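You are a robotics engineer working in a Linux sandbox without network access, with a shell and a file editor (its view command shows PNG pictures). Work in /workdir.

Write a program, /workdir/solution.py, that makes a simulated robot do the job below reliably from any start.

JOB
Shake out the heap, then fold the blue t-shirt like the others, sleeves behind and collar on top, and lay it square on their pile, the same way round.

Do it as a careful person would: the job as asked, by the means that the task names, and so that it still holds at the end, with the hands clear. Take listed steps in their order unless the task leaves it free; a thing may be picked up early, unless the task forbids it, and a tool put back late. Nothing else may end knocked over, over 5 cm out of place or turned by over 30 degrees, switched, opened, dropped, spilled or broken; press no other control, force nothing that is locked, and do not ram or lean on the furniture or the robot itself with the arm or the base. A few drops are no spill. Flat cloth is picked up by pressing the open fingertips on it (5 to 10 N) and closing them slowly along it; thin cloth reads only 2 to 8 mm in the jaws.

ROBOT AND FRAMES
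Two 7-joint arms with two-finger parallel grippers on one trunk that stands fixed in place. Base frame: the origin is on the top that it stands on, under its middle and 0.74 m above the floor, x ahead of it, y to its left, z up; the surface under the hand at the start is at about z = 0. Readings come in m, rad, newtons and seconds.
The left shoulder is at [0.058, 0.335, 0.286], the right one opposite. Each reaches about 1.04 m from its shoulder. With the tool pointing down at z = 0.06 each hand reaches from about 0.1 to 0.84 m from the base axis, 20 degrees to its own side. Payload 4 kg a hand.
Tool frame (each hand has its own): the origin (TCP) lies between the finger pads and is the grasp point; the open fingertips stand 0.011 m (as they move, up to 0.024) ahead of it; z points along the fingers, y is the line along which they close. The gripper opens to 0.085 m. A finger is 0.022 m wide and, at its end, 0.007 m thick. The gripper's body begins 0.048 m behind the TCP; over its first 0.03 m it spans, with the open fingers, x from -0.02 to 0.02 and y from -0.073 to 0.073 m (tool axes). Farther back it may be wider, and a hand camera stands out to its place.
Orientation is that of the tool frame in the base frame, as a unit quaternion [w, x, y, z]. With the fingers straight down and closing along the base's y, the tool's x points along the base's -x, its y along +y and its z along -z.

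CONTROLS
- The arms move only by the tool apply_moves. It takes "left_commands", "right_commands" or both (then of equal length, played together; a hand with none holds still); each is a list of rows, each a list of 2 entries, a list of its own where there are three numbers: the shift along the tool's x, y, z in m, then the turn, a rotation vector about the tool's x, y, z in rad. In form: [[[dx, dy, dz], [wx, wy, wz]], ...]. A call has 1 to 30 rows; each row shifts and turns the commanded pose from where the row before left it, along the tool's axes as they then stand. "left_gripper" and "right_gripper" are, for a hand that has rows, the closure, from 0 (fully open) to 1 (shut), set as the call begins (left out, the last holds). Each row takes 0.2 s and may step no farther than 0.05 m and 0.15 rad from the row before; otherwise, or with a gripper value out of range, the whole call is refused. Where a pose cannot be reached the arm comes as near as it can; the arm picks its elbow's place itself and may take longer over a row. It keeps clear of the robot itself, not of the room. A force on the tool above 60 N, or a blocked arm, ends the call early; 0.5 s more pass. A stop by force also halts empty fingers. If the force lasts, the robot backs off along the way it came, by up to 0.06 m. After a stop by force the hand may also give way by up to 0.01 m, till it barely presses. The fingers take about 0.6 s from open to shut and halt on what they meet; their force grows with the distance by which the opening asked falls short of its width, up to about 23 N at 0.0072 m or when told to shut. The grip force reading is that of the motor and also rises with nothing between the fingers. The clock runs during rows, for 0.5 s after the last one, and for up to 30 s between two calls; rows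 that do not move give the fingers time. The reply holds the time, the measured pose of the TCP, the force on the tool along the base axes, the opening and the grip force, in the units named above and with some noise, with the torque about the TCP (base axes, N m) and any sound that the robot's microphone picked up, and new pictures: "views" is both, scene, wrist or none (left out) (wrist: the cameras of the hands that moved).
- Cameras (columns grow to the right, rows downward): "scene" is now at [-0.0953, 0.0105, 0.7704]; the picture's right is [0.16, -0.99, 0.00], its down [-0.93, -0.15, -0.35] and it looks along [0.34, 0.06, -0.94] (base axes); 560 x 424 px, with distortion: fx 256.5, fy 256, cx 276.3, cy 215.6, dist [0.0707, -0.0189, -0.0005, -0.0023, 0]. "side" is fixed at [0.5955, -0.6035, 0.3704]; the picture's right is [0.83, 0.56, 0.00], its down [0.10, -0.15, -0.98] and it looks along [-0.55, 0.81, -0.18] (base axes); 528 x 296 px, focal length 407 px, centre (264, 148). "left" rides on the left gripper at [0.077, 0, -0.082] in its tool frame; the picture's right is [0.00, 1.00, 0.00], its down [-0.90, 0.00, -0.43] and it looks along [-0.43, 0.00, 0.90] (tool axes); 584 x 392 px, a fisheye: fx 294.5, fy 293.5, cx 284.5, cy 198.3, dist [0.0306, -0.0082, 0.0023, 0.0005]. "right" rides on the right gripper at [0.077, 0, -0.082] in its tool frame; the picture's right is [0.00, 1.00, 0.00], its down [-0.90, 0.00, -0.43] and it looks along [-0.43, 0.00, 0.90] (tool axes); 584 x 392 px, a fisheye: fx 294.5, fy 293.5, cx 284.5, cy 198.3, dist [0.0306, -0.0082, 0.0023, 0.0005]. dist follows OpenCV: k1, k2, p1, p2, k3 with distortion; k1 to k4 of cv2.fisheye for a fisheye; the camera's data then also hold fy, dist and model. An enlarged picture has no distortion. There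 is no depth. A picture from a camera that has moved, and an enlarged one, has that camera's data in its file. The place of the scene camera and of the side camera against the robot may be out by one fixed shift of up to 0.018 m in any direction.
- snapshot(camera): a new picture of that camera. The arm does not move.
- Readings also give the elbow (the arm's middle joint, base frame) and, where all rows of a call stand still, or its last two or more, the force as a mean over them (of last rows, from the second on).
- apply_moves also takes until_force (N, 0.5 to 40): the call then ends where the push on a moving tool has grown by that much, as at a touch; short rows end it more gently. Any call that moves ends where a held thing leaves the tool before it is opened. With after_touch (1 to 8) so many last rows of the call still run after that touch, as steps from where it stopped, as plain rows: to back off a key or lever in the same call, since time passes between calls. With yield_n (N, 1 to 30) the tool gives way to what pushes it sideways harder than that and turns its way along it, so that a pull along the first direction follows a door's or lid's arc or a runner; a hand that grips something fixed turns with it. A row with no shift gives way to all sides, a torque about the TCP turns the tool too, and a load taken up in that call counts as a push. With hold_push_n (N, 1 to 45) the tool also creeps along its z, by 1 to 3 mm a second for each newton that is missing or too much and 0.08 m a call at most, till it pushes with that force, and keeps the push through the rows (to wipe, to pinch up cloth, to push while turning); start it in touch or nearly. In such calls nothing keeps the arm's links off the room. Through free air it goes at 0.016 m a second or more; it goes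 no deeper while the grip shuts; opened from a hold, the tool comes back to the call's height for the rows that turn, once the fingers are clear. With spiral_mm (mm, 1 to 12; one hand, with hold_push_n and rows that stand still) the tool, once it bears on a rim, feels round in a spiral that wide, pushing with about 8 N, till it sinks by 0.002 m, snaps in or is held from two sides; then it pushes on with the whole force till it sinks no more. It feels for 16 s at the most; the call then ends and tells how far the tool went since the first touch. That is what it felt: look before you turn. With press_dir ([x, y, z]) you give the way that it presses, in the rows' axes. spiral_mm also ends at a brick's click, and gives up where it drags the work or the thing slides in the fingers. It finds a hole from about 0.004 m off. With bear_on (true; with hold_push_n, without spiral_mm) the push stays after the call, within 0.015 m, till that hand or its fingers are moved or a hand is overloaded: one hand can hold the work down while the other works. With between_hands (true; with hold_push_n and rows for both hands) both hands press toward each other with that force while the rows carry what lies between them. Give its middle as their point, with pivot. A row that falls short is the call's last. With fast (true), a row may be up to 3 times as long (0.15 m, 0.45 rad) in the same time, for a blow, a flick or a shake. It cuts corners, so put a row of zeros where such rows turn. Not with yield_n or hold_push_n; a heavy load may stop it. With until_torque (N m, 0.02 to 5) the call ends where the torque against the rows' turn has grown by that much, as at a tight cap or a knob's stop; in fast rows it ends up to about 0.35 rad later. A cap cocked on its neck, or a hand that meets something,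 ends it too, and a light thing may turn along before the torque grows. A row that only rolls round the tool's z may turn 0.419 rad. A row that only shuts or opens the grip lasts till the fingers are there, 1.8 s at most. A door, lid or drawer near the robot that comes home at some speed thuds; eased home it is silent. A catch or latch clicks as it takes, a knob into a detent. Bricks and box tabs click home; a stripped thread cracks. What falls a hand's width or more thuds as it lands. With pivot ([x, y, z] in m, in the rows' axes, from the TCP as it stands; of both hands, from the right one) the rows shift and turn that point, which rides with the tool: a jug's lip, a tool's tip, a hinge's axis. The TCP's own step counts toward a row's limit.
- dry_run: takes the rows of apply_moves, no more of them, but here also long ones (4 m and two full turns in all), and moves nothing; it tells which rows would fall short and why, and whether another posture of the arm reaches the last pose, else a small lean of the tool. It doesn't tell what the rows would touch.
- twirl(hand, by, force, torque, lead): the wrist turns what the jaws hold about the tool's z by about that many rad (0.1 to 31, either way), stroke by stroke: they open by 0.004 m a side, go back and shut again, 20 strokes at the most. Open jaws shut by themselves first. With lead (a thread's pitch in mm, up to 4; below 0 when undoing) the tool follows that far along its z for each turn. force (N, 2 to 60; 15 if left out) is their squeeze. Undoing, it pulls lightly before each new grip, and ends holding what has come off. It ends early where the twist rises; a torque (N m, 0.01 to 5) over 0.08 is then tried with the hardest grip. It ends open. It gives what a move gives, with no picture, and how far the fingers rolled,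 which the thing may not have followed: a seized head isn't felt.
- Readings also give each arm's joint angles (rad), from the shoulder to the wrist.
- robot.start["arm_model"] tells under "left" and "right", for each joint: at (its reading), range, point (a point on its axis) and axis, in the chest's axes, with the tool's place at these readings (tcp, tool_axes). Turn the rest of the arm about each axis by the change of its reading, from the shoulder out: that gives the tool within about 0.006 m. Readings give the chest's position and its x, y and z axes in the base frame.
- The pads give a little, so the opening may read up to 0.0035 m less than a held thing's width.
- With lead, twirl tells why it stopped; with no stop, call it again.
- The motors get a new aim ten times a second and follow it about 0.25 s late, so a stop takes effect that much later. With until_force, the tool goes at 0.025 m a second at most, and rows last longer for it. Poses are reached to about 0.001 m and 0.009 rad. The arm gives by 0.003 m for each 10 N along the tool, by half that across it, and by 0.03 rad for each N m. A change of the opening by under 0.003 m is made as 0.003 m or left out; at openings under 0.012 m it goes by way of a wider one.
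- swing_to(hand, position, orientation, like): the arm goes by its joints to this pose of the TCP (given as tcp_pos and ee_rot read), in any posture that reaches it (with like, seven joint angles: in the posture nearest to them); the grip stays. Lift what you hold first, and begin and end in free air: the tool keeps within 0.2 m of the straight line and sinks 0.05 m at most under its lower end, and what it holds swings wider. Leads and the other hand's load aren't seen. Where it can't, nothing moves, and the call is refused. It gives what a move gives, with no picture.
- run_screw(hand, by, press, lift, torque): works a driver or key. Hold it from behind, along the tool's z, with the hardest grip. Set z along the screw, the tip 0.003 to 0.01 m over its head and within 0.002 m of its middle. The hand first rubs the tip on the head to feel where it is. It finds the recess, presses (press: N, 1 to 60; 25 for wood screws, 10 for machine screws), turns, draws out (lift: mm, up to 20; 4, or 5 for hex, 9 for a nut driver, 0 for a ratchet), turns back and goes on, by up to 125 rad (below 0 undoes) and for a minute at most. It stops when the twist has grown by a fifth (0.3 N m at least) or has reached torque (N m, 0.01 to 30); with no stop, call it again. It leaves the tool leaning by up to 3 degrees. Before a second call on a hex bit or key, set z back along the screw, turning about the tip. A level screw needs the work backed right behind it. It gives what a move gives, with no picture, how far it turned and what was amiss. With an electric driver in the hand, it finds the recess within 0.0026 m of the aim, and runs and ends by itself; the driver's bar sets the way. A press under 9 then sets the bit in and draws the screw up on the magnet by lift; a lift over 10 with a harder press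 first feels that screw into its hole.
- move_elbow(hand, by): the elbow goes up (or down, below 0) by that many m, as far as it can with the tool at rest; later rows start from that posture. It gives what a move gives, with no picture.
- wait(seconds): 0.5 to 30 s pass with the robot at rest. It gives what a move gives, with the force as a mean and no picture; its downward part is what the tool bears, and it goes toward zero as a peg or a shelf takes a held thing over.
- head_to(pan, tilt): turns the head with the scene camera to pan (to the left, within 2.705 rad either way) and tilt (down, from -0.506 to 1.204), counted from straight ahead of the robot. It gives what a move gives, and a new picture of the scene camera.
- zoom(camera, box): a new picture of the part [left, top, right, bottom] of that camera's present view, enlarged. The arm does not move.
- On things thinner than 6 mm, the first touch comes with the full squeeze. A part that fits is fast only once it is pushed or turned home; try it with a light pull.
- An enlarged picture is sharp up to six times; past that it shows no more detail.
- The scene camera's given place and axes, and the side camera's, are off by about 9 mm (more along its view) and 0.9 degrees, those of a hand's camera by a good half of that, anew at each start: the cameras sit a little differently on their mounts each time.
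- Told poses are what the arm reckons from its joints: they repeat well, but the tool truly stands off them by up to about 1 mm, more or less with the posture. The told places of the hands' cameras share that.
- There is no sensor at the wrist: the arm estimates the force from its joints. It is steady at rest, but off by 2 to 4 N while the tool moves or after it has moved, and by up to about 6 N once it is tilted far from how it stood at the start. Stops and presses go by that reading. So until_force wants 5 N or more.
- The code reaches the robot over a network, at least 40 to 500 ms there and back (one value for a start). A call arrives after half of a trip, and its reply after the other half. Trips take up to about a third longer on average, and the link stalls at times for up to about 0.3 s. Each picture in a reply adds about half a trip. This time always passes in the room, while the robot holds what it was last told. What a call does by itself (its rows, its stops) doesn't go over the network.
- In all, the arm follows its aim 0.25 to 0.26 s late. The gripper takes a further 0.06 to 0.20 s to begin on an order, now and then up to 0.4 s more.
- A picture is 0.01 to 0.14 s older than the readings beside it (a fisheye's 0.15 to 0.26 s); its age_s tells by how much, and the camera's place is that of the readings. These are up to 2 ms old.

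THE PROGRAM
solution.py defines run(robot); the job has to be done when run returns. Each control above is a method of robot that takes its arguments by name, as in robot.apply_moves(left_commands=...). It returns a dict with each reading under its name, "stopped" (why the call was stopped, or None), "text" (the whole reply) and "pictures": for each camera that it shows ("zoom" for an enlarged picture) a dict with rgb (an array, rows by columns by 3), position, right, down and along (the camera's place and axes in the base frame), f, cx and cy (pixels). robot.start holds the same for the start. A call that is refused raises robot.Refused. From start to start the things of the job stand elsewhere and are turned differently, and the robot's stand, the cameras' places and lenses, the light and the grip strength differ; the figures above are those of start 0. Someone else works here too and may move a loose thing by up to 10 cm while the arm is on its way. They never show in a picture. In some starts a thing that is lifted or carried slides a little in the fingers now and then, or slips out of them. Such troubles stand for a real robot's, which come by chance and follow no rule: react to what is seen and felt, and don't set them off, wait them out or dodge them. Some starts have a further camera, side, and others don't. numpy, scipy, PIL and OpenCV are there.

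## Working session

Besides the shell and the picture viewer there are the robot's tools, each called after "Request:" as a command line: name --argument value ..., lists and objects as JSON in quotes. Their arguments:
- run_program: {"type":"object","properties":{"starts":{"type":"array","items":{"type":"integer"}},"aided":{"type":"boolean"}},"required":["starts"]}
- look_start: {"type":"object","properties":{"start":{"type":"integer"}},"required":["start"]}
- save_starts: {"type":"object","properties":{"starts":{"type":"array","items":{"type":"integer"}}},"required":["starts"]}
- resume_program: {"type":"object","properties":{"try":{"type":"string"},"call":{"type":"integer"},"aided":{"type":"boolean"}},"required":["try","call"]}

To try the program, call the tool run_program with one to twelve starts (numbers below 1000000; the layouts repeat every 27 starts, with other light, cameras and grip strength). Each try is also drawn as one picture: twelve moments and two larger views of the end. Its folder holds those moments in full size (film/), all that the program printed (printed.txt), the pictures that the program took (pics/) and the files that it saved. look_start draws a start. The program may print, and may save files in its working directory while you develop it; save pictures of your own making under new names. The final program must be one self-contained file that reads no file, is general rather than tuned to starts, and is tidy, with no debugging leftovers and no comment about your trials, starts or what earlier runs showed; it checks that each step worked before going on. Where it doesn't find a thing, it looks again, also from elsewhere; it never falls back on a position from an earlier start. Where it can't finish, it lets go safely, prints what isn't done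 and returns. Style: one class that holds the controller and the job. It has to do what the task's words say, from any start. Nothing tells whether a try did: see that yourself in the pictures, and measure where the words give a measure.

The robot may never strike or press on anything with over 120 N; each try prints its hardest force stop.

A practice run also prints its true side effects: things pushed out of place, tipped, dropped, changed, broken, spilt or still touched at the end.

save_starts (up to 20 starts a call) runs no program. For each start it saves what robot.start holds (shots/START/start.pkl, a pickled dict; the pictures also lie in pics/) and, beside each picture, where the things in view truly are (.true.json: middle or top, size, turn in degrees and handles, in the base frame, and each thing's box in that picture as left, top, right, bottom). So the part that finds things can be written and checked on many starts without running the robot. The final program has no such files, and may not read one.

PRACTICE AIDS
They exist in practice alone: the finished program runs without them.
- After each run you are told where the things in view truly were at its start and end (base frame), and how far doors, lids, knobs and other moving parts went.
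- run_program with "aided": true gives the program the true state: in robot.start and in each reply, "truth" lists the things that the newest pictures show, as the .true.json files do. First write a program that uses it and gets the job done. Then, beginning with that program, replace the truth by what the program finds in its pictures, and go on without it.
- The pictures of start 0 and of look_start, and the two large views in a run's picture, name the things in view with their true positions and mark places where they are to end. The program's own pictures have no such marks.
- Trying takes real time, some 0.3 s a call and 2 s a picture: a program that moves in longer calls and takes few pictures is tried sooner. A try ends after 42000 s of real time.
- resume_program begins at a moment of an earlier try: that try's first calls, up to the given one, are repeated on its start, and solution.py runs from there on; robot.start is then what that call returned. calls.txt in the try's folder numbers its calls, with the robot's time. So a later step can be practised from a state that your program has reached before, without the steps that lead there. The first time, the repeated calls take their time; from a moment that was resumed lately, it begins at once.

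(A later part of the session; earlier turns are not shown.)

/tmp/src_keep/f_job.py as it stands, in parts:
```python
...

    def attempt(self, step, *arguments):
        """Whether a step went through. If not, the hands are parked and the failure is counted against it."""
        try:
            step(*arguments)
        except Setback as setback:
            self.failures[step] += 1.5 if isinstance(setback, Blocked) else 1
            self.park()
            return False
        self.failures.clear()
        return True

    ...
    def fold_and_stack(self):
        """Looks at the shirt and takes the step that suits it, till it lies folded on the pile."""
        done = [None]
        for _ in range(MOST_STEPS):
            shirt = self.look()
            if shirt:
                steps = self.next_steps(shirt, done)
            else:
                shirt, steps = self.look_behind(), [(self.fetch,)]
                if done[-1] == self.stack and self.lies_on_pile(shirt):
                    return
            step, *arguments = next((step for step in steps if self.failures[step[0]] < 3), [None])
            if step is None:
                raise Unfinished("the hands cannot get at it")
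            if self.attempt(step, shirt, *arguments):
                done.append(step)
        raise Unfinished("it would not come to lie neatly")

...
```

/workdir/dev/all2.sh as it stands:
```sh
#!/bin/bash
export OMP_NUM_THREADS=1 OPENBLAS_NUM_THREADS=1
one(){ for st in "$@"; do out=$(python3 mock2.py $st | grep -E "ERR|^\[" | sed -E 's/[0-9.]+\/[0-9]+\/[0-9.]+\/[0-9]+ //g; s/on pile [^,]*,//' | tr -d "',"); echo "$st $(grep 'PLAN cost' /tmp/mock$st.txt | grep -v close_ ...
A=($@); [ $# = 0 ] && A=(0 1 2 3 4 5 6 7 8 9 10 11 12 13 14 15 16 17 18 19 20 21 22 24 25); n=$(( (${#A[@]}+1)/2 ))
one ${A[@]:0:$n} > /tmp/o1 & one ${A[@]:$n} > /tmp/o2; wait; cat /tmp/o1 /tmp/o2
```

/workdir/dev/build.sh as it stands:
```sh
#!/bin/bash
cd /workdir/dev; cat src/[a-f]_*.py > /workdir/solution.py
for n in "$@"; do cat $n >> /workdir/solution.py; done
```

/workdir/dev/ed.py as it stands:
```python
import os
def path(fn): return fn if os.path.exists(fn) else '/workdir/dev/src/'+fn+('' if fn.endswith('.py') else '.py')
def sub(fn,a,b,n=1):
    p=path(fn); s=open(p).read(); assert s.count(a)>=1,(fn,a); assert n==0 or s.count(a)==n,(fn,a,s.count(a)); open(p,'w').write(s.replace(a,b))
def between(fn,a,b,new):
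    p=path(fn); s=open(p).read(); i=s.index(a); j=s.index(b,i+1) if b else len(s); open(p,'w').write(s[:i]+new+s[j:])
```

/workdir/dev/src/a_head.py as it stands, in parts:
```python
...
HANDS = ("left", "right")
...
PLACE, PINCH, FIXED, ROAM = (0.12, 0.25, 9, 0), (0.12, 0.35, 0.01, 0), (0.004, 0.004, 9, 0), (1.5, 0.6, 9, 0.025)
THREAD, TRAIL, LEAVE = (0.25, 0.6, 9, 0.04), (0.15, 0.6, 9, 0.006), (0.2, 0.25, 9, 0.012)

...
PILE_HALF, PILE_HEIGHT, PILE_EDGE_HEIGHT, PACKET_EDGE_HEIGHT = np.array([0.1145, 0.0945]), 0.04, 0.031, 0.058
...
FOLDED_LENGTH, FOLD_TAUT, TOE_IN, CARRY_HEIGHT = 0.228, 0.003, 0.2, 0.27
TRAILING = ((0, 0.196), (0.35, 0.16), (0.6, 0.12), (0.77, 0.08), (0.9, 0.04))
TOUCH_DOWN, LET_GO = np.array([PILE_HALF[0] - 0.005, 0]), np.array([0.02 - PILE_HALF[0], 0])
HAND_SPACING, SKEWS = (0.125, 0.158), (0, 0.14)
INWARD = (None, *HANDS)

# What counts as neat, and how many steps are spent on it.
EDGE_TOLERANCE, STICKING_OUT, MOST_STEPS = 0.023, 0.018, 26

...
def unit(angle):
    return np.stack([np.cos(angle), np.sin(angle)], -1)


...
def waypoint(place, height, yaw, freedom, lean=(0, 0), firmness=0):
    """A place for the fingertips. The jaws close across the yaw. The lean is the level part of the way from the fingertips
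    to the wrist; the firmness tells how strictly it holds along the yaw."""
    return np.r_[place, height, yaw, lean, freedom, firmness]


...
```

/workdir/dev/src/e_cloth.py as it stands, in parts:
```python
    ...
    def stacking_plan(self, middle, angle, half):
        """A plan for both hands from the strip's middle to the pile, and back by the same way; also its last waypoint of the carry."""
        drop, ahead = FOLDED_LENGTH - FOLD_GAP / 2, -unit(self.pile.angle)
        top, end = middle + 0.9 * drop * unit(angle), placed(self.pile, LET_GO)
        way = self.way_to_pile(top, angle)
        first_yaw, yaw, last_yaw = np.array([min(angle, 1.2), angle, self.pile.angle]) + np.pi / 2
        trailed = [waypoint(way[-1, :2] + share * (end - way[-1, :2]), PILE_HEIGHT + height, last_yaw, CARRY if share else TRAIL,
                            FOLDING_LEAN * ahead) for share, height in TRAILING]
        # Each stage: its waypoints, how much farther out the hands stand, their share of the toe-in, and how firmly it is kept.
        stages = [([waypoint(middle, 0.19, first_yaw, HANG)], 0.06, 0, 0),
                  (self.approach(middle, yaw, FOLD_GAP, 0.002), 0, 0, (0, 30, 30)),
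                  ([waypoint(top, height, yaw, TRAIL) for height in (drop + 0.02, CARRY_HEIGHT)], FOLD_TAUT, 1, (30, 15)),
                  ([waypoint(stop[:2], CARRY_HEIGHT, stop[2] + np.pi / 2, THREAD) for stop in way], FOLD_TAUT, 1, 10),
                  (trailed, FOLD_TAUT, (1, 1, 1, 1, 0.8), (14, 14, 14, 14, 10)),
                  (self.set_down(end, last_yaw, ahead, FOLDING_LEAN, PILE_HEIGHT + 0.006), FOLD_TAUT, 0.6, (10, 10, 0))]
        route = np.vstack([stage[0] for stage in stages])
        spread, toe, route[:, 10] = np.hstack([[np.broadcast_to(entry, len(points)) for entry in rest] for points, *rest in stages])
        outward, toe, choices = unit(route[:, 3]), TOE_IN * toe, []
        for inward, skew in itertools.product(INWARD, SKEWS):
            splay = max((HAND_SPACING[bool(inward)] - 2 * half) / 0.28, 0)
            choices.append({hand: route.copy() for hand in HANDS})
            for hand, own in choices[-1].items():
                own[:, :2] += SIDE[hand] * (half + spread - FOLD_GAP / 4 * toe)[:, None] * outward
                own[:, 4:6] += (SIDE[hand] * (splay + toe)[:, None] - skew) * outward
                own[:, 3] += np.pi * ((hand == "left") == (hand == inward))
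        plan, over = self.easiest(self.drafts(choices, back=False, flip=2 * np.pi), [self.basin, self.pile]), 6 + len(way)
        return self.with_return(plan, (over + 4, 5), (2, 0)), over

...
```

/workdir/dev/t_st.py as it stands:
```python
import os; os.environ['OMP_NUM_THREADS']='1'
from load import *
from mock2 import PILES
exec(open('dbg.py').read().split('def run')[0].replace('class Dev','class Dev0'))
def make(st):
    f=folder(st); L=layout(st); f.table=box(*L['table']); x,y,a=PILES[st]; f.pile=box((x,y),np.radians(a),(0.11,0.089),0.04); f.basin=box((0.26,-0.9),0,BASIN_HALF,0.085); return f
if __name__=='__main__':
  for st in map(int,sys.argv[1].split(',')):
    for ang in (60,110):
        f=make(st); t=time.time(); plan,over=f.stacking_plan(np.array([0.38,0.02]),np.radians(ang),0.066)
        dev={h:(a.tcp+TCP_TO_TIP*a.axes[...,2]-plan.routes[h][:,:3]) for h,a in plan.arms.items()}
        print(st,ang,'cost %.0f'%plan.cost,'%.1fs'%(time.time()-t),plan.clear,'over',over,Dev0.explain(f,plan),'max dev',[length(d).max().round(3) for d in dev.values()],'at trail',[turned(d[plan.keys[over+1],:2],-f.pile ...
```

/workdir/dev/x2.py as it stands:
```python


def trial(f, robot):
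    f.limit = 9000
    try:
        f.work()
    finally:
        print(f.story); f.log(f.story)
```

```bash
cd /workdir/dev; export OMP_NUM_THREADS=1; cat > /tmp/e.py <<'E'
from ed import *
sub('a_head','THREAD, TRAIL, LEAVE = (0.25, 0.6, 9, 0.04), (0.15, 0.6, 9, 0.006), (0.2, 0.25, 9, 0.012)','RAISE, THREAD, LAND, LEAVE = (0.15, 0.6, 9, 0.006), (0.25, 0.6, 9, 0.04), (0.25, 0.6, 9, 0.006), (0.2, 0.25, 9, 0.012)')
sub('e_cloth','CARRY if share else TRAIL','CARRY if share else LAND')
sub('e_cloth','waypoint(top, height, yaw, TRAIL)','waypoint(top, height, yaw, RAISE)')
sub('e_cloth','(1, 1, 1, 1, 0.8), (14, 14, 14, 14, 10))','(1, 1, 1, 1, 0.8), FIRM)')
sub('a_head','INWARD = (None, *HANDS)','INWARD, FIRM = HANDS, (22, 22, 18, 14, 10)')
sub('a_head','SKEWS = (0.125, 0.158), (0, 0.14)','SKEWS = (0.125, 0.158), (0, 0.14, -0.14)')
sub('a_head','np.array([PILE_HALF[0] - 0.005, 0]), np.array([0.02 - PILE_HALF[0], 0])','np.array([PILE_HALF[0] - 0.01, 0.006]), np.array([0.026 - PILE_HALF[0], 0])')
E
PYTHONPATH=. python3 /tmp/e.py; export L="(8,14,21,25,20,12,4,0,11,22,7,13,19,9,3,26)"; X=1 python3 t_toe.py "dict(HALF=0.052)"
```

```text
 8  90  53 True (0.004, 11) [1, -1] lean  0.21  0.21 | toe  0.18  0.18 ,  0.12  0.12 ,  0.15  0.13 ,  0.16  0.14 | yaw  0.16 -0.16 ,  0.22 -0.05 , -0.04  0.02 | pitch -0.56 -0.82 {'rlean': '7@11', 'ryaw': '4@12', 'smooth': 21}
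14  90  47 True (0.007, 25) [1, -1] lean  0.35  0.07 | toe  0.20  0.18 ,  0.17  0.11 ,  0.18  0.12 ,  0.19  0.13 | yaw  0.01 -0.20 ,  0.01 -0.12 , -0.03  0.03 | pitch -0.47 -0.82 {'rlean': '8@11', 'ryaw': '5@12', 'smooth': 20}
21  90  58 True (0.007, 11) [1, -1] lean  0.35  0.07 | toe  0.20  0.18 ,  0.13  0.12 ,  0.17  0.11 ,  0.18  0.12 | yaw  0.03 -0.23 ,  0.05 -0.13 , -0.03  0.03 | pitch -0.58 -0.85 {'rlean': '9@11', 'ryaw': '6@12', 'smooth': 21}
25  90  41 True (0.008, 11) [1, -1] lean  0.35  0.07 | toe  0.20  0.18 ,  0.17  0.11 ,  0.18  0.13 ,  0.18  0.14 | yaw -0.00 -0.09 , -0.03 -0.02 , -0.03  0.03 | pitch -0.45 -0.81 {'rlean': '7@11', 'smooth': 19}
20  90  37 True (0.006, 25) [1, -1] lean  0.35  0.07 | toe  0.20  0.18 ,  0.16  0.11 ,  0.18  0.14 ,  0.18  0.15 | yaw  0.05  0.01 , -0.03  0.07 , -0.03  0.03 | pitch -0.52 -0.80 {'rlean': '5@11', 'smooth': 19}
12  90  47 True (0.005, 11) [1, -1] lean  0.21  0.21 | toe  0.18  0.18 ,  0.15  0.11 ,  0.16  0.12 ,  0.17  0.14 | yaw  0.06 -0.22 , -0.03 -0.11 , -0.04  0.02 | pitch -0.50 -0.81 {'rlean': '7@11', 'ryaw': '4@12', 'smooth': 21}
 4  90  54 True (0.006, 13) [1, -1] lean  0.08  0.35 | toe  0.17  0.18 ,  0.13  0.09 ,  0.14  0.15 ,  0.14  0.17 | yaw -0.02 -0.04 , -0.02  0.05 , -0.04  0.02 | pitch -0.62 -0.74 {'rpos': '4@13', 'rlean': '6@12', 'arms': '3@13', 'smooth': 21}
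 0  90  44 True (0.006, 12) [1, -1] lean  0.08  0.35 | toe  0.18  0.18 ,  0.15  0.16 ,  0.15  0.18 ,  0.14  0.19 | yaw  0.01  0.11 , -0.01  0.09 , -0.04  0.01 | pitch -0.43 -0.53 {'rlean': '9@19', 'smooth': 21}
11  90  84 True (0.009, 3) [-1, 1] lean  0.07  0.35 | toe  0.19  0.18 ,  0.18  0.21 ,  0.18  0.21 ,  0.17  0.19 | yaw -0.03  0.14 , -0.03  0.07 , -0.05 -0.06 | pitch -0.17  0.13 {'rlean': '49@19', 'smooth': 19}
22  90  34 True (0.007, 10) [1, -1] lean  0.35  0.07 | toe  0.20  0.18 ,  0.17  0.15 ,  0.18  0.17 ,  0.18  0.17 | yaw -0.03  0.10 , -0.08  0.09 , -0.03  0.03 | pitch -0.44 -0.59 {'rlean': '6@18', 'smooth': 18}
 7  90  66 True (0.01, 3) [1, -1] lean  0.35  0.07 | toe  0.20  0.17 ,  0.18  0.18 ,  0.18  0.18 ,  0.18  0.17 | yaw -0.10  0.02 , -0.10  0.04 , -0.03  0.03 | pitch -0.43 -0.03 {'rlean': '36@18', 'smooth': 17}
13  90  61 True (0.009, 13) [1, -1] lean  0.35  0.07 | toe  0.20  0.17 ,  0.18  0.18 ,  0.19  0.19 ,  0.19  0.18 | yaw -0.06  0.02 , -0.04 -0.02 , -0.03 -0.02 | pitch -0.38 -0.11 {'rlean': '32@18', 'smooth': 18}
19  90  49 True (0.008, 11) [-1, 1] lean  0.21  0.22 | toe  0.19  0.17 ,  0.16  0.15 ,  0.16  0.16 ,  0.16  0.17 | yaw -0.06 -0.02 , -0.08  0.04 , -0.02 -0.03 | pitch -0.39 -0.62 {'llean': '5@18', 'rlean': '11@18', 'smooth': 18}
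 9  90  46 True (0.006, 10) [1, -1] lean  0.35  0.07 | toe  0.20  0.17 ,  0.18  0.16 ,  0.18  0.17 ,  0.18  0.18 | yaw -0.06  0.11 , -0.07  0.07 , -0.02 -0.05 | pitch -0.33 -0.47 {'rlean': '17@17', 'smooth': 16}
 3  90  45 True (0.005, 10) [-1, 1] lean  0.07  0.35 | toe  0.18  0.18 ,  0.16  0.18 ,  0.16  0.19 ,  0.16  0.20 | yaw -0.05  0.08 , -0.07  0.08 , -0.05 -0.01 | pitch -0.38 -0.41 {'rlean': '19@17', 'smooth': 17}
26  90  57 True (0.009, 18) [1, -1] lean  0.21  0.21 | toe  0.18  0.17 ,  0.16  0.18 ,  0.16  0.18 ,  0.16  0.19 | yaw -0.09  0.06 , -0.08  0.04 , -0.03 -0.03 | pitch -0.41 -0.25 {'rlean': '29@17', 'smooth': 16}
sum 823 43s
```

```bash
cd /workdir/dev; export OMP_NUM_THREADS=1; cat > /tmp/e.py <<'E'
from ed import *
sub('a_head','\nINWARD, FIRM = HANDS, (22, 22, 18, 14, 10)','')
sub('a_head','SKEWS = (0.125, 0.158), (0, 0.14, -0.14)','SKEWS = 0.158, (0, 0.14, -0.14)')
sub('e_cloth','(1, 1, 1, 1, 0.8), FIRM)','(1, 1, 1, 1, 0.8), (22, 22, 18, 14, 10))')
sub('e_cloth','''        outward, toe, choices = unit(route[:, 3]), TOE_IN * toe, []
        for inward, skew in itertools.product(INWARD, SKEWS):
            splay = max((HAND_SPACING[bool(inward)] - 2 * half) / 0.28, 0)
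''','''        outward, toe, splay, choices = unit(route[:, 3]), TOE_IN * toe, max((HAND_SPACING - 2 * half) / 0.28, 0), []
        for flip, skew in itertools.product((np.pi, 0), SKEWS):
''')
sub('e_cloth','''own[:, 3] += np.pi * ((hand == "left") == (hand == inward))''','''own[:, 3] += flip''')
sub('a_head','''# What counts as neat, and how many steps are spent on it.
EDGE_TOLERANCE, STICKING_OUT, MOST_STEPS = 0.023, 0.018, 26''','''# What counts as neat, how many steps are spent on it, and how many must be left for a fresh start.
EDGE_TOLERANCE, STICKING_OUT, MOST_STEPS, FRESH_START = 0.023, 0.018, 28, 12''')
sub('f_job','''        for _ in range(MOST_STEPS):
''','''        for steps_left in range(MOST_STEPS, -1, -1):
''')
sub('f_job','''                    return
            step, *arguments''','''                    return
            if steps_left < (FRESH_START if steps == [(self.fetch,)] and done[-1] == self.stack else 1):
                break
            step, *arguments''')
E
PYTHONPATH=. python3 /tmp/e.py; grep -n "def fold_and_stack" -A24 src/f_job.py; ./build.sh dbg.py x2.py; ./all2.sh
```

```text
203:    def fold_and_stack(self):
204-        """Looks at the shirt and takes the step that suits it, till it lies folded on the pile."""
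205-        done = [None]
206-        for steps_left in range(MOST_STEPS, -1, -1):
207-            shirt = self.look()
208-            if shirt:
209-                steps = self.next_steps(shirt, done)
210-            else:
211-                shirt, steps = self.look_behind(), [(self.fetch,)]
212-                if done[-1] == self.stack and self.lies_on_pile(shirt):
213-                    return
214-            if steps_left < (FRESH_START if steps == [(self.fetch,)] and done[-1] == self.stack else 1):
215-                break
216-            step, *arguments = next((step for step in steps if self.failures[step[0]] < 3), [None])
217-            if step is None:
218-                raise Unfinished("the hands cannot get at it")
219-            if self.attempt(step, shirt, *arguments):
220-                done.append(step)
221-        raise Unfinished("it would not come to lie neatly")
222-
223-    def work(self):
224-        """Does the job, and puts the basin back even if the job has to be given up."""
225-        for stages, aim in (((self.survey, self.make_room, self.fold_and_stack), "the blue t-shirt is not folded on the pile"),
226-                            ((self.restore_basin,), "the basin is not back in its place")):
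227-            try:
0 bas:7 han:27 lay:22 han:6 lay:19 tuc:19 tuc:14 sta:52 bas:7  short 0 miss 0   LAID 0.50 -0.11 124 [basin 0.21/99/0.00/99 ends 0.78/13/1.32/1 hem 1.01/1/1.02/1 tuck 0.78/1/1.02/11 tuck 0.54/1/1.02/5 [0.432 0.174] stack basin basin]
1 bas:7 han:15 lay:17 han:10 lay:25 tuc:21 tuc:12 sta:42 bas:8  short 0 miss 1   LAID 0.32 -0.18 68 [basin 0.21/99/0.00/99 ends 0.77/12/1.32/1 hem 1.02/2/1.02/1 tuck 0.78/2/1.02/7 tuck 0.53/1/1.02/5 [0.432 0.174] stack basin basin]
2 bas:7 han:21 lay:24 han:6 lay:18 tuc:19 tuc:14 sta:45 bas:8  short 0 miss 0   LAID 0.50 -0.11 124 [basin 0.21/99/0.00/99 ends 0.78/12/1.32/1 hem 1.01/1/1.02/1 tuck 0.78/2/1.03/11 tuck 0.54/1/1.02/5 [0.432 0.174] stack basin basin]
3 bas:5 han:21 lay:20 han:10 lay:25 tuc:20 tuc:11 sta:44 bas:5  short 0 miss 0   LAID 0.40 -0.32 110 [basin 0.21/99/0.00/99 ends 0.77/12/1.31/1 hem 1.02/2/1.02/1 tuck 0.78/1/1.02/7 tuck 0.53/1/1.02/5 [0.432 0.174] stack basin basin]
4 bas:7 han:14 lay:24 han:6 lay:20 tuc:17 tuc:14 sta:65 bas:7  short 0 miss 0   LAID 0.52 -0.14 124 [basin 0.21/99/0.00/99 ends 0.78/12/1.32/0 hem 1.02/2/1.02/2 tuck 0.78/1/1.02/7 tuck 0.53/1/1.02/5 [0.432 0.174] stack basin basin]
5 bas:6 han:16 lay:18 han:10 lay:23 tuc:19 tuc:11 sta:62 bas:6  short 0 miss 0   LAID 0.43 -0.28 110 [basin 0.21/99/0.00/99 ends 0.77/12/1.31/1 hem 1.02/1/1.02/1 tuck 0.78/2/1.03/7 tuck 0.54/2/1.03/5 [0.432 0.174] stack basin basin]
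6 bas:5 han:37 lay:32 han:11 lay:26 tuc:14 tuc:10 sta:100 bas:5  short 0 miss 0   LAID 0.45 -0.34 124 [basin 0.21/99/0.00/99 ends 0.77/12/1.32/1 hem 1.02/1/1.02/1 tuck 0.78/2/1.03/7 tuck 0.53/1/1.02/5 [0.432 0.174] stack basin basin]
7 bas:5 han:22 lay:19 han:10 lay:25 tuc:20 tuc:11 sta:77 bas:4  short 0 miss 0   LAID 0.40 -0.32 110 [basin 0.21/99/0.00/99 ends 0.77/12/1.32/1 hem 1.02/1/1.02/1 tuck 0.78/2/1.02/11 tuck 0.54/1/1.03/5 [0.432 0.174] stack basin basin]
8 bas:7 han:15 lay:24 han:6 lay:21 tuc:17 tuc:14 sta:55 bas:8  short 0 miss 0   LAID 0.52 -0.14 124 [basin 0.21/99/0.00/99 ends 0.78/12/1.96/1 hem 1.02/2/1.02/2 tuck 0.78/2/1.03/8 tuck 0.53/1/1.02/5 [0.432 0.174] stack basin basin]
9 bas:5 han:16 lay:18 han:10 lay:24 tuc:19 tuc:11 sta:46 bas:5  short 0 miss 0   LAID 0.43 -0.28 110 [basin 0.21/99/0.00/99 ends 0.77/12/1.31/1 hem 1.02/1/1.02/1 tuck 0.78/2/1.03/7 tuck 0.54/1/1.02/5 [0.432 0.174] stack basin basin]
10 bas:6 han:15 lay:25 han:6 lay:21 tuc:16 tuc:14 sta:45 bas:7  short 0 miss 0   LAID 0.52 -0.14 124 [basin 0.21/99/0.00/99 ends 0.78/12/1.32/0 hem 1.02/2/1.02/2 tuck 0.78/2/1.03/8 tuck 0.53/1/1.02/5 [0.432 0.174] stack basin basin]
11 bas:6 han:17 lay:18 han:10 lay:34 tuc:24 tuc:12 sta:71 bas:7  short 0 miss 0   LAID 0.42 -0.20 110 [basin 0.21/99/0.00/99 ends 0.78/12/1.32/0 hem 1.02/2/1.02/2 tuck 0.78/2/1.03/7 tuck 0.53/1/1.02/5 [0.432 0.174] stack basin basin]
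12 bas:6 han:14 lay:25 han:6 lay:21 tuc:15 tuc:13 sta:50 bas:8  short 0 miss 0   LAID 0.54 -0.16 124 [basin 0.21/99/0.00/99 ends 0.78/12/1.32/1 hem 1.02/1/1.02/1 tuck 0.78/2/1.03/7 tuck 0.53/1/1.02/5 [0.432 0.174] stack basin basin]
13 bas:6 han:21 lay:19 han:10 lay:25 tuc:19 tuc:10 sta:75 bas:6  short 0 miss 0   LAID 0.40 -0.32 110 [basin 0.21/99/0.00/99 ends 0.77/12/1.31/1 hem 1.02/2/1.02/1 tuck 0.78/1/1.02/7 tuck 0.53/1/1.02/5 [0.432 0.174] stack basin basin]
14 bas:6 han:15 lay:25 han:6 lay:21 tuc:17 tuc:14 sta:49 bas:7  short 0 miss 0   LAID 0.52 -0.14 124 [basin 0.21/99/0.00/99 ends 0.78/12/1.32/0 hem 1.02/2/1.02/2 tuck 0.78/2/1.03/8 tuck 0.53/1/1.02/5 [0.432 0.174] stack basin basin]
15 bas:6 han:16 lay:17 han:10 lay:28 tuc:26 tuc:13 sta:40 bas:6  short 0 miss 1   LAID 0.25 -0.18 68 [basin 0.21/99/0.00/99 ends 0.78/12/1.96/1 hem 1.02/1/1.02/1 tuck 0.78/2/1.03/7 tuck 0.53/1/1.02/5 [0.432 0.174] stack basin basin]
16 bas:5 han:17 lay:25 han:7 lay:20 tuc:16 tuc:12 sta:48 bas:6  short 0 miss 0   LAID 0.47 -0.22 124 [basin 0.21/99/0.00/99 ends 0.77/11/1.95/1 hem 1.01/1/1.02/1 tuck 0.78/2/1.02/7 tuck 0.54/1/1.02/5 [0.432 0.174] stack basin basin]
17 bas:5 han:15 lay:18 han:10 lay:24 tuc:19 tuc:11 sta:50 bas:5  short 0 miss 0   LAID 0.43 -0.28 110 [basin 0.21/99/0.00/99 ends 0.77/12/1.31/1 hem 1.02/1/1.02/1 tuck 0.78/2/1.03/11 tuck 0.53/1/1.02/5 [0.432 0.174] stack basin basin]
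18 bas:5 han:16 lay:24 han:7 lay:21 tuc:16 tuc:12 sta:45 bas:5  short 0 miss 0   LAID 0.47 -0.22 124 [basin 0.21/99/0.00/99 ends 0.77/12/1.32/1 hem 1.02/1/1.02/1 tuck 0.78/2/1.03/7 tuck 0.53/1/1.02/5 [0.432 0.174] stack basin basin]
19 bas:9 han:16 lay:19 han:10 lay:24 tuc:15 tuc:13 sta:51 bas:10  short 0 miss 0   LAID 0.30 -0.13 54 [basin 0.21/99/0.00/99 ends 0.78/12/1.32/1 hem 1.02/2/1.02/1 tuck 0.78/2/1.03/7 tuck 0.53/2/1.02/5 [0.432 0.174] stack basin basin]
20 bas:7 han:27 lay:23 han:6 lay:19 tuc:19 tuc:14 sta:39 bas:8  short 0 miss 0   LAID 0.50 -0.11 124 [basin 0.21/99/0.00/99 ends 0.78/12/1.32/1 hem 1.02/1/1.02/1 tuck 0.78/2/1.03/11 tuck 0.54/1/1.02/5 [0.432 0.174] stack basin basin]
21 bas:7 han:14 lay:16 han:10 lay:24 tuc:21 tuc:12 sta:58 bas:7  short 0 miss 1   LAID 0.32 -0.18 68 [basin 0.21/99/0.00/99 ends 0.78/12/1.95/1 hem 1.02/2/1.02/2 tuck 0.78/2/1.02/7 tuck 0.53/1/1.02/5 [0.432 0.174] stack basin basin]
22 bas:7 han:16 lay:25 han:6 lay:23 tuc:18 tuc:13 sta:38 bas:7  short 0 miss 0   LAID 0.49 -0.16 124 [basin 0.21/99/0.00/99 ends 0.78/12/1.95/1 hem 1.02/2/1.02/1 tuck 0.78/1/1.02/11 tuck 0.53/1/1.02/5 [0.432 0.174] stack basin basin]
24 bas:5 han:13 lay:26 han:7 lay:21 tuc:16 tuc:12 sta:60 bas:5  short 0 miss 0   LAID 0.47 -0.22 124 [basin 0.21/99/0.00/99 ends 0.77/12/1.31/1 hem 1.02/1/1.02/1 tuck 0.78/1/1.02/7 tuck 0.53/1/1.02/5 [0.432 0.174] stack basin basin]
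25 bas:6 han:16 lay:18 han:10 lay:27 tuc:26 tuc:13 sta:41 bas:6  short 0 miss 0   LAID 0.25 -0.18 68 [basin 0.21/99/0.00/99 ends 0.78/12/1.96/1 hem 1.02/1/1.02/1 tuck 0.78/2/1.02/7 tuck 0.53/1/1.02/5 [0.432 0.174] stack basin basin]
```

```bash
cd /workdir/dev; export OMP_NUM_THREADS=1; grep -B4 MISS /tmp/mock21.txt | cut -c1-220; cat > /tmp/e.py <<'E'
from ed import *
sub('f_job','range(MOST_STEPS, -1, -1)','range(MOST_STEPS, 0, -1)')
sub('f_job','''            if steps_left < (FRESH_START if steps == [(self.fetch,)] and done[-1] == self.stack else 1):
                break
''','''                if steps_left < FRESH_START:
                    break
''')
E
PYTHONPATH=. python3 /tmp/e.py; ./build.sh dbg.py x2.py; ./all2.sh 23 26; rm -rf src_v10; cp -r src src_v10
```

```text
     r tip [0.2646, 0.1139, 0.27] yaw/lean [5.8, 0.23, -0.08] F [0, 0, 7] gap 0.03 0 [0.4, 0.8, -1.3, 1.3, 0.5, 1.5, 1.1]
120 apply_moves[28] follow<follow<withdraw clock 220.0 real 0/19 
     l tip [0.3299, 0.54, 0.23] yaw/lean [1.21, -0.15, -0.28] F [0, 0, 7] gap 0.03 0 [1.0, -0.3, 1.2, 2.2, 0.7, 1.0, 1.8]
     r tip [0.33, -0.54, 0.23] yaw/lean [4.6, 0.21, 0.12] F [0, 0, 7] gap 0.03 0 [-1.3, 0.5, -1.2, 1.8, 0.6, 1.4, 1.4]
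  MISS 0.000 drift 0.48 {'left': [0.5, -0.1, 1.0, 2.2, 0.4, 0.8, 2.1], 'right': [-1.3, 0.6, -1.3, 1.8, 0.7, 1.5, 1.3]}
23 bas:8 han:14 lay:17 han:10 lay:24 tuc:21 tuc:12 sta:45 bas:8  short 0 miss 1   LAID 0.32 -0.18 68 [basin 0.21/99/0.00/99 ends 0.78/12/1.95/1 hem 1.02/2/1.02/2 tuck 0.78/2/1.03/7 tuck 0.53/1/1.02/5 [0.432 0.174] stack basin basin]
26 bas:5 han:23 lay:25 han:7 lay:21 tuc:14 tuc:11 sta:61 bas:5  short 0 miss 0   LAID 0.47 -0.29 124 [basin 0.21/99/0.00/99 ends 0.77/12/1.31/1 hem 1.01/1/1.01/1 tuck 0.78/2/1.02/7 tuck 0.53/1/1.02/5 [0.432 0.174] stack basin basin]
```

Request:
run_program --starts '[251,257,264,255,263,266,268,258,254,252,256,246]' --aided true

```text
start 251: the program ran to its end; ended at 372 s after 168 calls; force stops 0; side effects: none; picture: runs/023_start251/film.png
truly, at the start (base frame, m): blue t-shirt middle [0.224, 0.033, 0.033], its own corners (two of the hem, then the upper outer ends) [[0.275, -0.02, 0.002], [0.226, 0.021, 0.002], [0.263, 0.131, 0.001], [0.209, -0.063, 0.001]], the middle of its top edge [0.173, 0.109, 0.002], 20% lying open; washing basin middle [0.572, -0.043, 0.043], turned -55.0 degrees
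truly, at the end (base frame, m): blue t-shirt middle [-0.145, 0.456, 0.056], its own corners (two of the hem, then the upper outer ends) [[-0.154, 0.563, 0.052], [-0.073, 0.525, 0.059], [-0.1, 0.483, 0.057], [-0.155, 0.507, 0.055]], the middle of its top edge [-0.084, 0.551, 0.051], 27% lying open
['basin', '0.19/23/0.33/99', 'ends', '0.66/16/1.35/3', 'hem', '0.99/2/0.99/1', 'tuck', '0.77/2/1.02/7', 'tuck', '0.54/2/1.04/6', '[0.444 0.174]', 'stack', 'on pile True [-0.114 -0.103] [0.104 0.096] look 6', 'basin', 'basin']
real 9232 clock 372.0

start 257: the program ran to its end; ended at 395 s after 170 calls; force stops 0; side effects: none; picture: runs/023_start257/film.png
truly, at the start (base frame, m): blue t-shirt middle [0.224, 0.033, 0.033], its own corners (two of the hem, then the upper outer ends) [[0.275, -0.02, 0.002], [0.226, 0.021, 0.002], [0.263, 0.131, 0.001], [0.209, -0.063, 0.001]], the middle of its top edge [0.173, 0.109, 0.002], 20% lying open; washing basin middle [0.588, -0.06, 0.043], turned -47.0 degrees
truly, at the end (base frame, m): blue t-shirt middle [-0.132, 0.419, 0.056], its own corners (two of the hem, then the upper outer ends) [[-0.184, 0.512, 0.06], [-0.058, 0.509, 0.048], [-0.113, 0.459, 0.046], [-0.148, 0.464, 0.047]], the middle of its top edge [-0.098, 0.524, 0.043], 29% lying open
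['basin', '0.19/23/0.33/99', 'ends', '0.67/14/0.85/3', 'hem', '1.00/2/1.00/2', 'tuck', '0.77/2/1.01/7', 'tuck', '0.55/2/1.06/6', '[0.444 0.174]', 'stack', 'on pile True [-0.11  -0.104] [0.109 0.101] look 6', 'basin', 'basin']
real 9207 clock 394.5

start 264: the program ran to its end; ended at 383 s after 168 calls; force stops 0; side effects: none; picture: runs/023_start264/film.png
truly, at the start (base frame, m): blue t-shirt middle [0.242, 0.037, 0.033], its own corners (two of the hem, then the upper outer ends) [[0.192, 0.091, 0.002], [0.241, 0.049, 0.002], [0.203, -0.06, 0.001], [0.258, 0.133, 0.001]], the middle of its top edge [0.294, -0.038, 0.002], 20% lying open; washing basin middle [0.57, -0.024, 0.043], turned -48.0 degrees
truly, at the end (base frame, m): blue t-shirt middle [-0.103, 0.455, 0.056], its own corners (two of the hem, then the upper outer ends) [[-0.124, 0.565, 0.061], [-0.012, 0.525, 0.051], [-0.068, 0.481, 0.048], [-0.085, 0.487, 0.046]], the middle of its top edge [-0.061, 0.56, 0.043], 29% lying open
['basin', '0.19/99/0.00/99', 'ends', '0.68/14/0.85/3', 'hem', '1.03/2/1.03/2', 'tuck', '0.77/1/1.02/7', 'tuck', '0.55/2/1.06/5', '[0.438 0.18 ]', 'stack', 'on pile True [-0.115 -0.094] [0.109 0.105] look 6', 'basin', 'basin']
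real 9131 clock 382.8

start 255: the program ran to its end; ended at 394 s after 170 calls; force stops 0; side effects: none; picture: runs/023_start255/film.png
truly, at the start (base frame, m): blue t-shirt middle [0.242, 0.037, 0.033], its own corners (two of the hem, then the upper outer ends) [[0.192, 0.091, 0.002], [0.241, 0.049, 0.002], [0.203, -0.06, 0.001], [0.258, 0.133, 0.001]], the middle of its top edge [0.294, -0.038, 0.002], 20% lying open; washing basin middle [0.57, -0.011, 0.043], turned -52.0 degrees
truly, at the end (base frame, m): blue t-shirt middle [-0.103, 0.442, 0.055], its own corners (two of the hem, then the upper outer ends) [[-0.082, 0.558, 0.046], [0.007, 0.486, 0.053], [-0.068, 0.459, 0.047], [-0.085, 0.481, 0.047]], the middle of its top edge [-0.012, 0.507, 0.044], 29% lying open
['basin', '0.19/99/0.00/99', 'ends', '0.69/13/0.86/3', 'hem', '0.99/1/0.99/2', 'tuck', '0.77/2/1.01/7', 'tuck', '0.54/2/1.04/5', '[0.441 0.174]', 'stack', 'on pile True [-0.111 -0.104] [0.109 0.101] look 6', 'basin', 'basin']
real 9417 clock 393.7

start 263: the program ran to its end; ended at 425 s after 166 calls; force stops 0; side effects: none; picture: runs/023_start263/film.png
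truly, at the start (base frame, m): blue t-shirt middle [0.154, 0.104, 0.033], its own corners (two of the hem, then the upper outer ends) [[0.204, 0.051, 0.002], [0.155, 0.092, 0.002], [0.193, 0.202, 0.001], [0.138, 0.008, 0.001]], the middle of its top edge [0.102, 0.179, 0.002], 20% lying open; washing basin middle [0.51, 0.021, 0.043], turned -39.0 degrees
truly, at the end (base frame, m): blue t-shirt middle [-0.167, 0.393, 0.056], its own corners (two of the hem, then the upper outer ends) [[-0.15, 0.508, 0.05], [-0.086, 0.459, 0.053], [-0.15, 0.414, 0.054], [-0.152, 0.438, 0.047]], the middle of its top edge [-0.1, 0.478, 0.043], 27% lying open
['basin', '0.19/99/0.00/99', 'ends', '0.66/16/1.40/3', 'hem', '0.99/2/0.99/2', 'tuck', '0.77/2/1.02/7', 'tuck', '0.56/2/1.06/6', '[0.441 0.18 ]', 'stack', 'on pile True [-0.113 -0.098] [0.107 0.094] look 6', 'basin', 'basin']
real 9996 clock 424.9

start 266: the program ran to its end; ended at 388 s after 167 calls; force stops 0; side effects: none; picture: runs/023_start266/film.png
truly, at the start (base frame, m): blue t-shirt middle [0.242, 0.037, 0.033], its own corners (two of the hem, then the upper outer ends) [[0.192, 0.091, 0.002], [0.241, 0.049, 0.002], [0.203, -0.06, 0.001], [0.258, 0.133, 0.001]], the middle of its top edge [0.294, -0.038, 0.002], 20% lying open; washing basin middle [0.614, -0.037, 0.043], turned -46.0 degrees
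truly, at the end (base frame, m): blue t-shirt middle [-0.151, 0.41, 0.057], its own corners (two of the hem, then the upper outer ends) [[-0.176, 0.521, 0.056], [-0.109, 0.488, 0.057], [-0.126, 0.449, 0.047], [-0.15, 0.437, 0.048]], the middle of its top edge [-0.126, 0.509, 0.047], 27% lying open
['basin', '0.19/99/0.00/99', 'ends', '0.68/13/0.86/3', 'hem', '0.99/1/0.99/1', 'tuck', '0.78/2/1.02/7', 'tuck', '0.54/2/1.03/6', '[0.438 0.174]', 'stack', 'on pile True [-0.111 -0.099] [0.115 0.087] look 6', 'basin', 'basin']
real 9112 clock 388.1

start 268: the program ran to its end; ended at 400 s after 166 calls; force stops 0; side effects: none; picture: runs/023_start268/film.png
truly, at the start (base frame, m): blue t-shirt middle [0.172, 0.037, 0.033], its own corners (two of the hem, then the upper outer ends) [[0.121, 0.091, 0.002], [0.17, 0.049, 0.002], [0.133, -0.06, 0.001], [0.187, 0.133, 0.001]], the middle of its top edge [0.223, -0.038, 0.002], 20% lying open; washing basin middle [0.515, -0.023, 0.043], turned -41.0 degrees
truly, at the end (base frame, m): blue t-shirt middle [-0.193, 0.407, 0.055], its own corners (two of the hem, then the upper outer ends) [[-0.199, 0.519, 0.052], [-0.141, 0.48, 0.058], [-0.158, 0.448, 0.052], [-0.176, 0.431, 0.046]], the middle of its top edge [-0.16, 0.513, 0.043], 28% lying open
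['basin', '0.20/99/0.00/99', 'ends', '0.68/14/0.88/3', 'hem', '1.01/2/1.01/2', 'tuck', '0.78/2/1.03/7', 'tuck', '0.55/2/1.06/5', '[0.438 0.18 ]', 'stack', 'on pile True [-0.117 -0.103] [0.105 0.1  ] look 6', 'basin', 'basin']
real 9617 clock 399.8

start 258: the program ran to its end; ended at 433 s after 170 calls; force stops 0; side effects: none; picture: runs/023_start258/film.png
truly, at the start (base frame, m): blue t-shirt middle [0.172, 0.037, 0.033], its own corners (two of the hem, then the upper outer ends) [[0.121, 0.091, 0.002], [0.17, 0.049, 0.002], [0.133, -0.06, 0.001], [0.187, 0.133, 0.001]], the middle of its top edge [0.223, -0.038, 0.002], 20% lying open; washing basin middle [0.503, -0.011, 0.043], turned -38.0 degrees
truly, at the end (base frame, m): blue t-shirt middle [-0.135, 0.42, 0.059], its own corners (two of the hem, then the upper outer ends) [[-0.095, 0.519, 0.057], [-0.069, 0.47, 0.05], [-0.104, 0.426, 0.062], [-0.119, 0.457, 0.056]], the middle of its top edge [-0.052, 0.494, 0.052], 27% lying open
['basin', '0.19/99/0.00/99', 'ends', '0.68/13/0.85/3', 'hem', '0.98/2/0.98/2', 'tuck', '0.77/2/1.01/7', 'tuck', '0.54/2/1.04/6', '[0.441 0.174]', 'stack', 'on pile True [-0.116 -0.086] [0.102 0.092] look 6', 'basin', 'basin']
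real 9520 clock 432.1

start 254: the program ran to its end; ended at 402 s after 167 calls; force stops 0; side effects: none; picture: runs/023_start254/film.png
truly, at the start (base frame, m): blue t-shirt middle [0.154, 0.033, 0.033], its own corners (two of the hem, then the upper outer ends) [[0.204, -0.02, 0.002], [0.155, 0.021, 0.002], [0.193, 0.131, 0.001], [0.138, -0.063, 0.001]], the middle of its top edge [0.102, 0.109, 0.002], 20% lying open; washing basin middle [0.507, -0.021, 0.043], turned -44.0 degrees
truly, at the end (base frame, m): blue t-shirt middle [-0.244, 0.365, 0.056], its own corners (two of the hem, then the upper outer ends) [[-0.151, 0.425, 0.054], [-0.148, 0.332, 0.052], [-0.197, 0.382, 0.054], [-0.215, 0.394, 0.05]], the middle of its top edge [-0.133, 0.371, 0.043], 29% lying open
['basin', '0.19/99/0.00/99', 'ends', '0.66/16/1.34/3', 'hem', '1.00/2/1.00/1', 'tuck', '0.77/2/1.01/7', 'tuck', '0.56/2/1.07/6', '[0.444 0.18 ]', 'stack', 'on pile False [-0.127 -0.124] [0.109 0.093] look 6', 'basin', 'basin']
real 9307 clock 401.6

start 252: the program ran to its end; ended at 423 s after 194 calls; force stops 0; side effects: none; picture: runs/023_start252/film.png
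truly, at the start (base frame, m): blue t-shirt middle [0.224, -0.108, 0.033], its own corners (two of the hem, then the upper outer ends) [[0.275, -0.161, 0.002], [0.226, -0.12, 0.002], [0.263, -0.01, 0.001], [0.209, -0.204, 0.001]], the middle of its top edge [0.173, -0.033, 0.002], 20% lying open; washing basin middle [0.58, -0.195, 0.043], turned -54.0 degrees
truly, at the end (base frame, m): blue t-shirt middle [0.328, 0.087, 0.016], its own corners (two of the hem, then the upper outer ends) [[0.34, 0.167, 0.01], [0.243, 0.058, 0.002], [0.344, 0.011, 0.006], [0.157, -0.015, 0.016]], the middle of its top edge [0.329, 0.149, 0.036], 27% lying open
Not done: the blue t-shirt is not folded on the pile: time.
['basin', '0.19/99/0.00/99', 'ends', '0.67/14/0.85/3', 'hem', '0.95/4/0.95/4', 'tuck', '0.75/3/0.98/11', 'tuck', '0.49/8/0.94/8', 'hem', '0.63/99/0.00/9', 'shoulders', '0.23/99/0.00/99', 'time', 'basin', 'basin']
real 9797 clock 422.4

start 256: the program ran to its end; ended at 408 s after 169 calls; force stops 0; side effects: none; picture: runs/023_start256/film.png
truly, at the start (base frame, m): blue t-shirt middle [0.172, -0.104, 0.033], its own corners (two of the hem, then the upper outer ends) [[0.121, -0.051, 0.002], [0.17, -0.092, 0.002], [0.133, -0.202, 0.001], [0.187, -0.008, 0.001]], the middle of its top edge [0.223, -0.179, 0.002], 20% lying open; washing basin middle [0.501, -0.187, 0.043], turned -58.0 degrees
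truly, at the end (base frame, m): blue t-shirt middle [-0.262, 0.246, 0.058], its own corners (two of the hem, then the upper outer ends) [[-0.201, 0.327, 0.054], [-0.174, 0.26, 0.062], [-0.218, 0.264, 0.055], [-0.236, 0.276, 0.051]], the middle of its top edge [-0.161, 0.299, 0.043], 28% lying open
['basin', '0.19/99/0.00/99', 'ends', '0.67/15/1.38/3', 'hem', '0.99/2/0.99/1', 'tuck', '0.77/2/1.02/12', 'tuck', '0.55/2/1.05/6', '[0.45  0.174]', 'stack', 'on pile True [-0.118 -0.097] [0.11  0.105] look 6', 'basin', 'basin']
real 9155 clock 408.2

start 246: the program ran to its end; ended at 387 s after 166 calls; force stops 0; side effects: none; picture: runs/023_start246/film.png
truly, at the start (base frame, m): blue t-shirt middle [0.207, -0.139, 0.033], its own corners (two of the hem, then the upper outer ends) [[0.156, -0.086, 0.002], [0.206, -0.127, 0.002], [0.168, -0.237, 0.001], [0.222, -0.043, 0.001]], the middle of its top edge [0.258, -0.215, 0.002], 20% lying open; washing basin middle [0.53, -0.187, 0.043], turned -36.0 degrees
truly, at the end (base frame, m): blue t-shirt middle [-0.162, 0.228, 0.056], its own corners (two of the hem, then the upper outer ends) [[-0.137, 0.32, 0.053], [-0.074, 0.284, 0.051], [-0.12, 0.273, 0.047], [-0.164, 0.271, 0.051]], the middle of its top edge [-0.102, 0.32, 0.043], 28% lying open
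['basin', '0.19/99/0.00/99', 'ends', '0.67/14/0.85/3', 'hem', '0.98/2/0.98/2', 'tuck', '0.78/2/1.02/7', 'tuck', '0.54/2/1.04/5', '[0.441 0.174]', 'stack', 'on pile True [-0.116 -0.116] [0.108 0.086] look 6', 'basin', 'basin']
real 9185 clock 387.2
```

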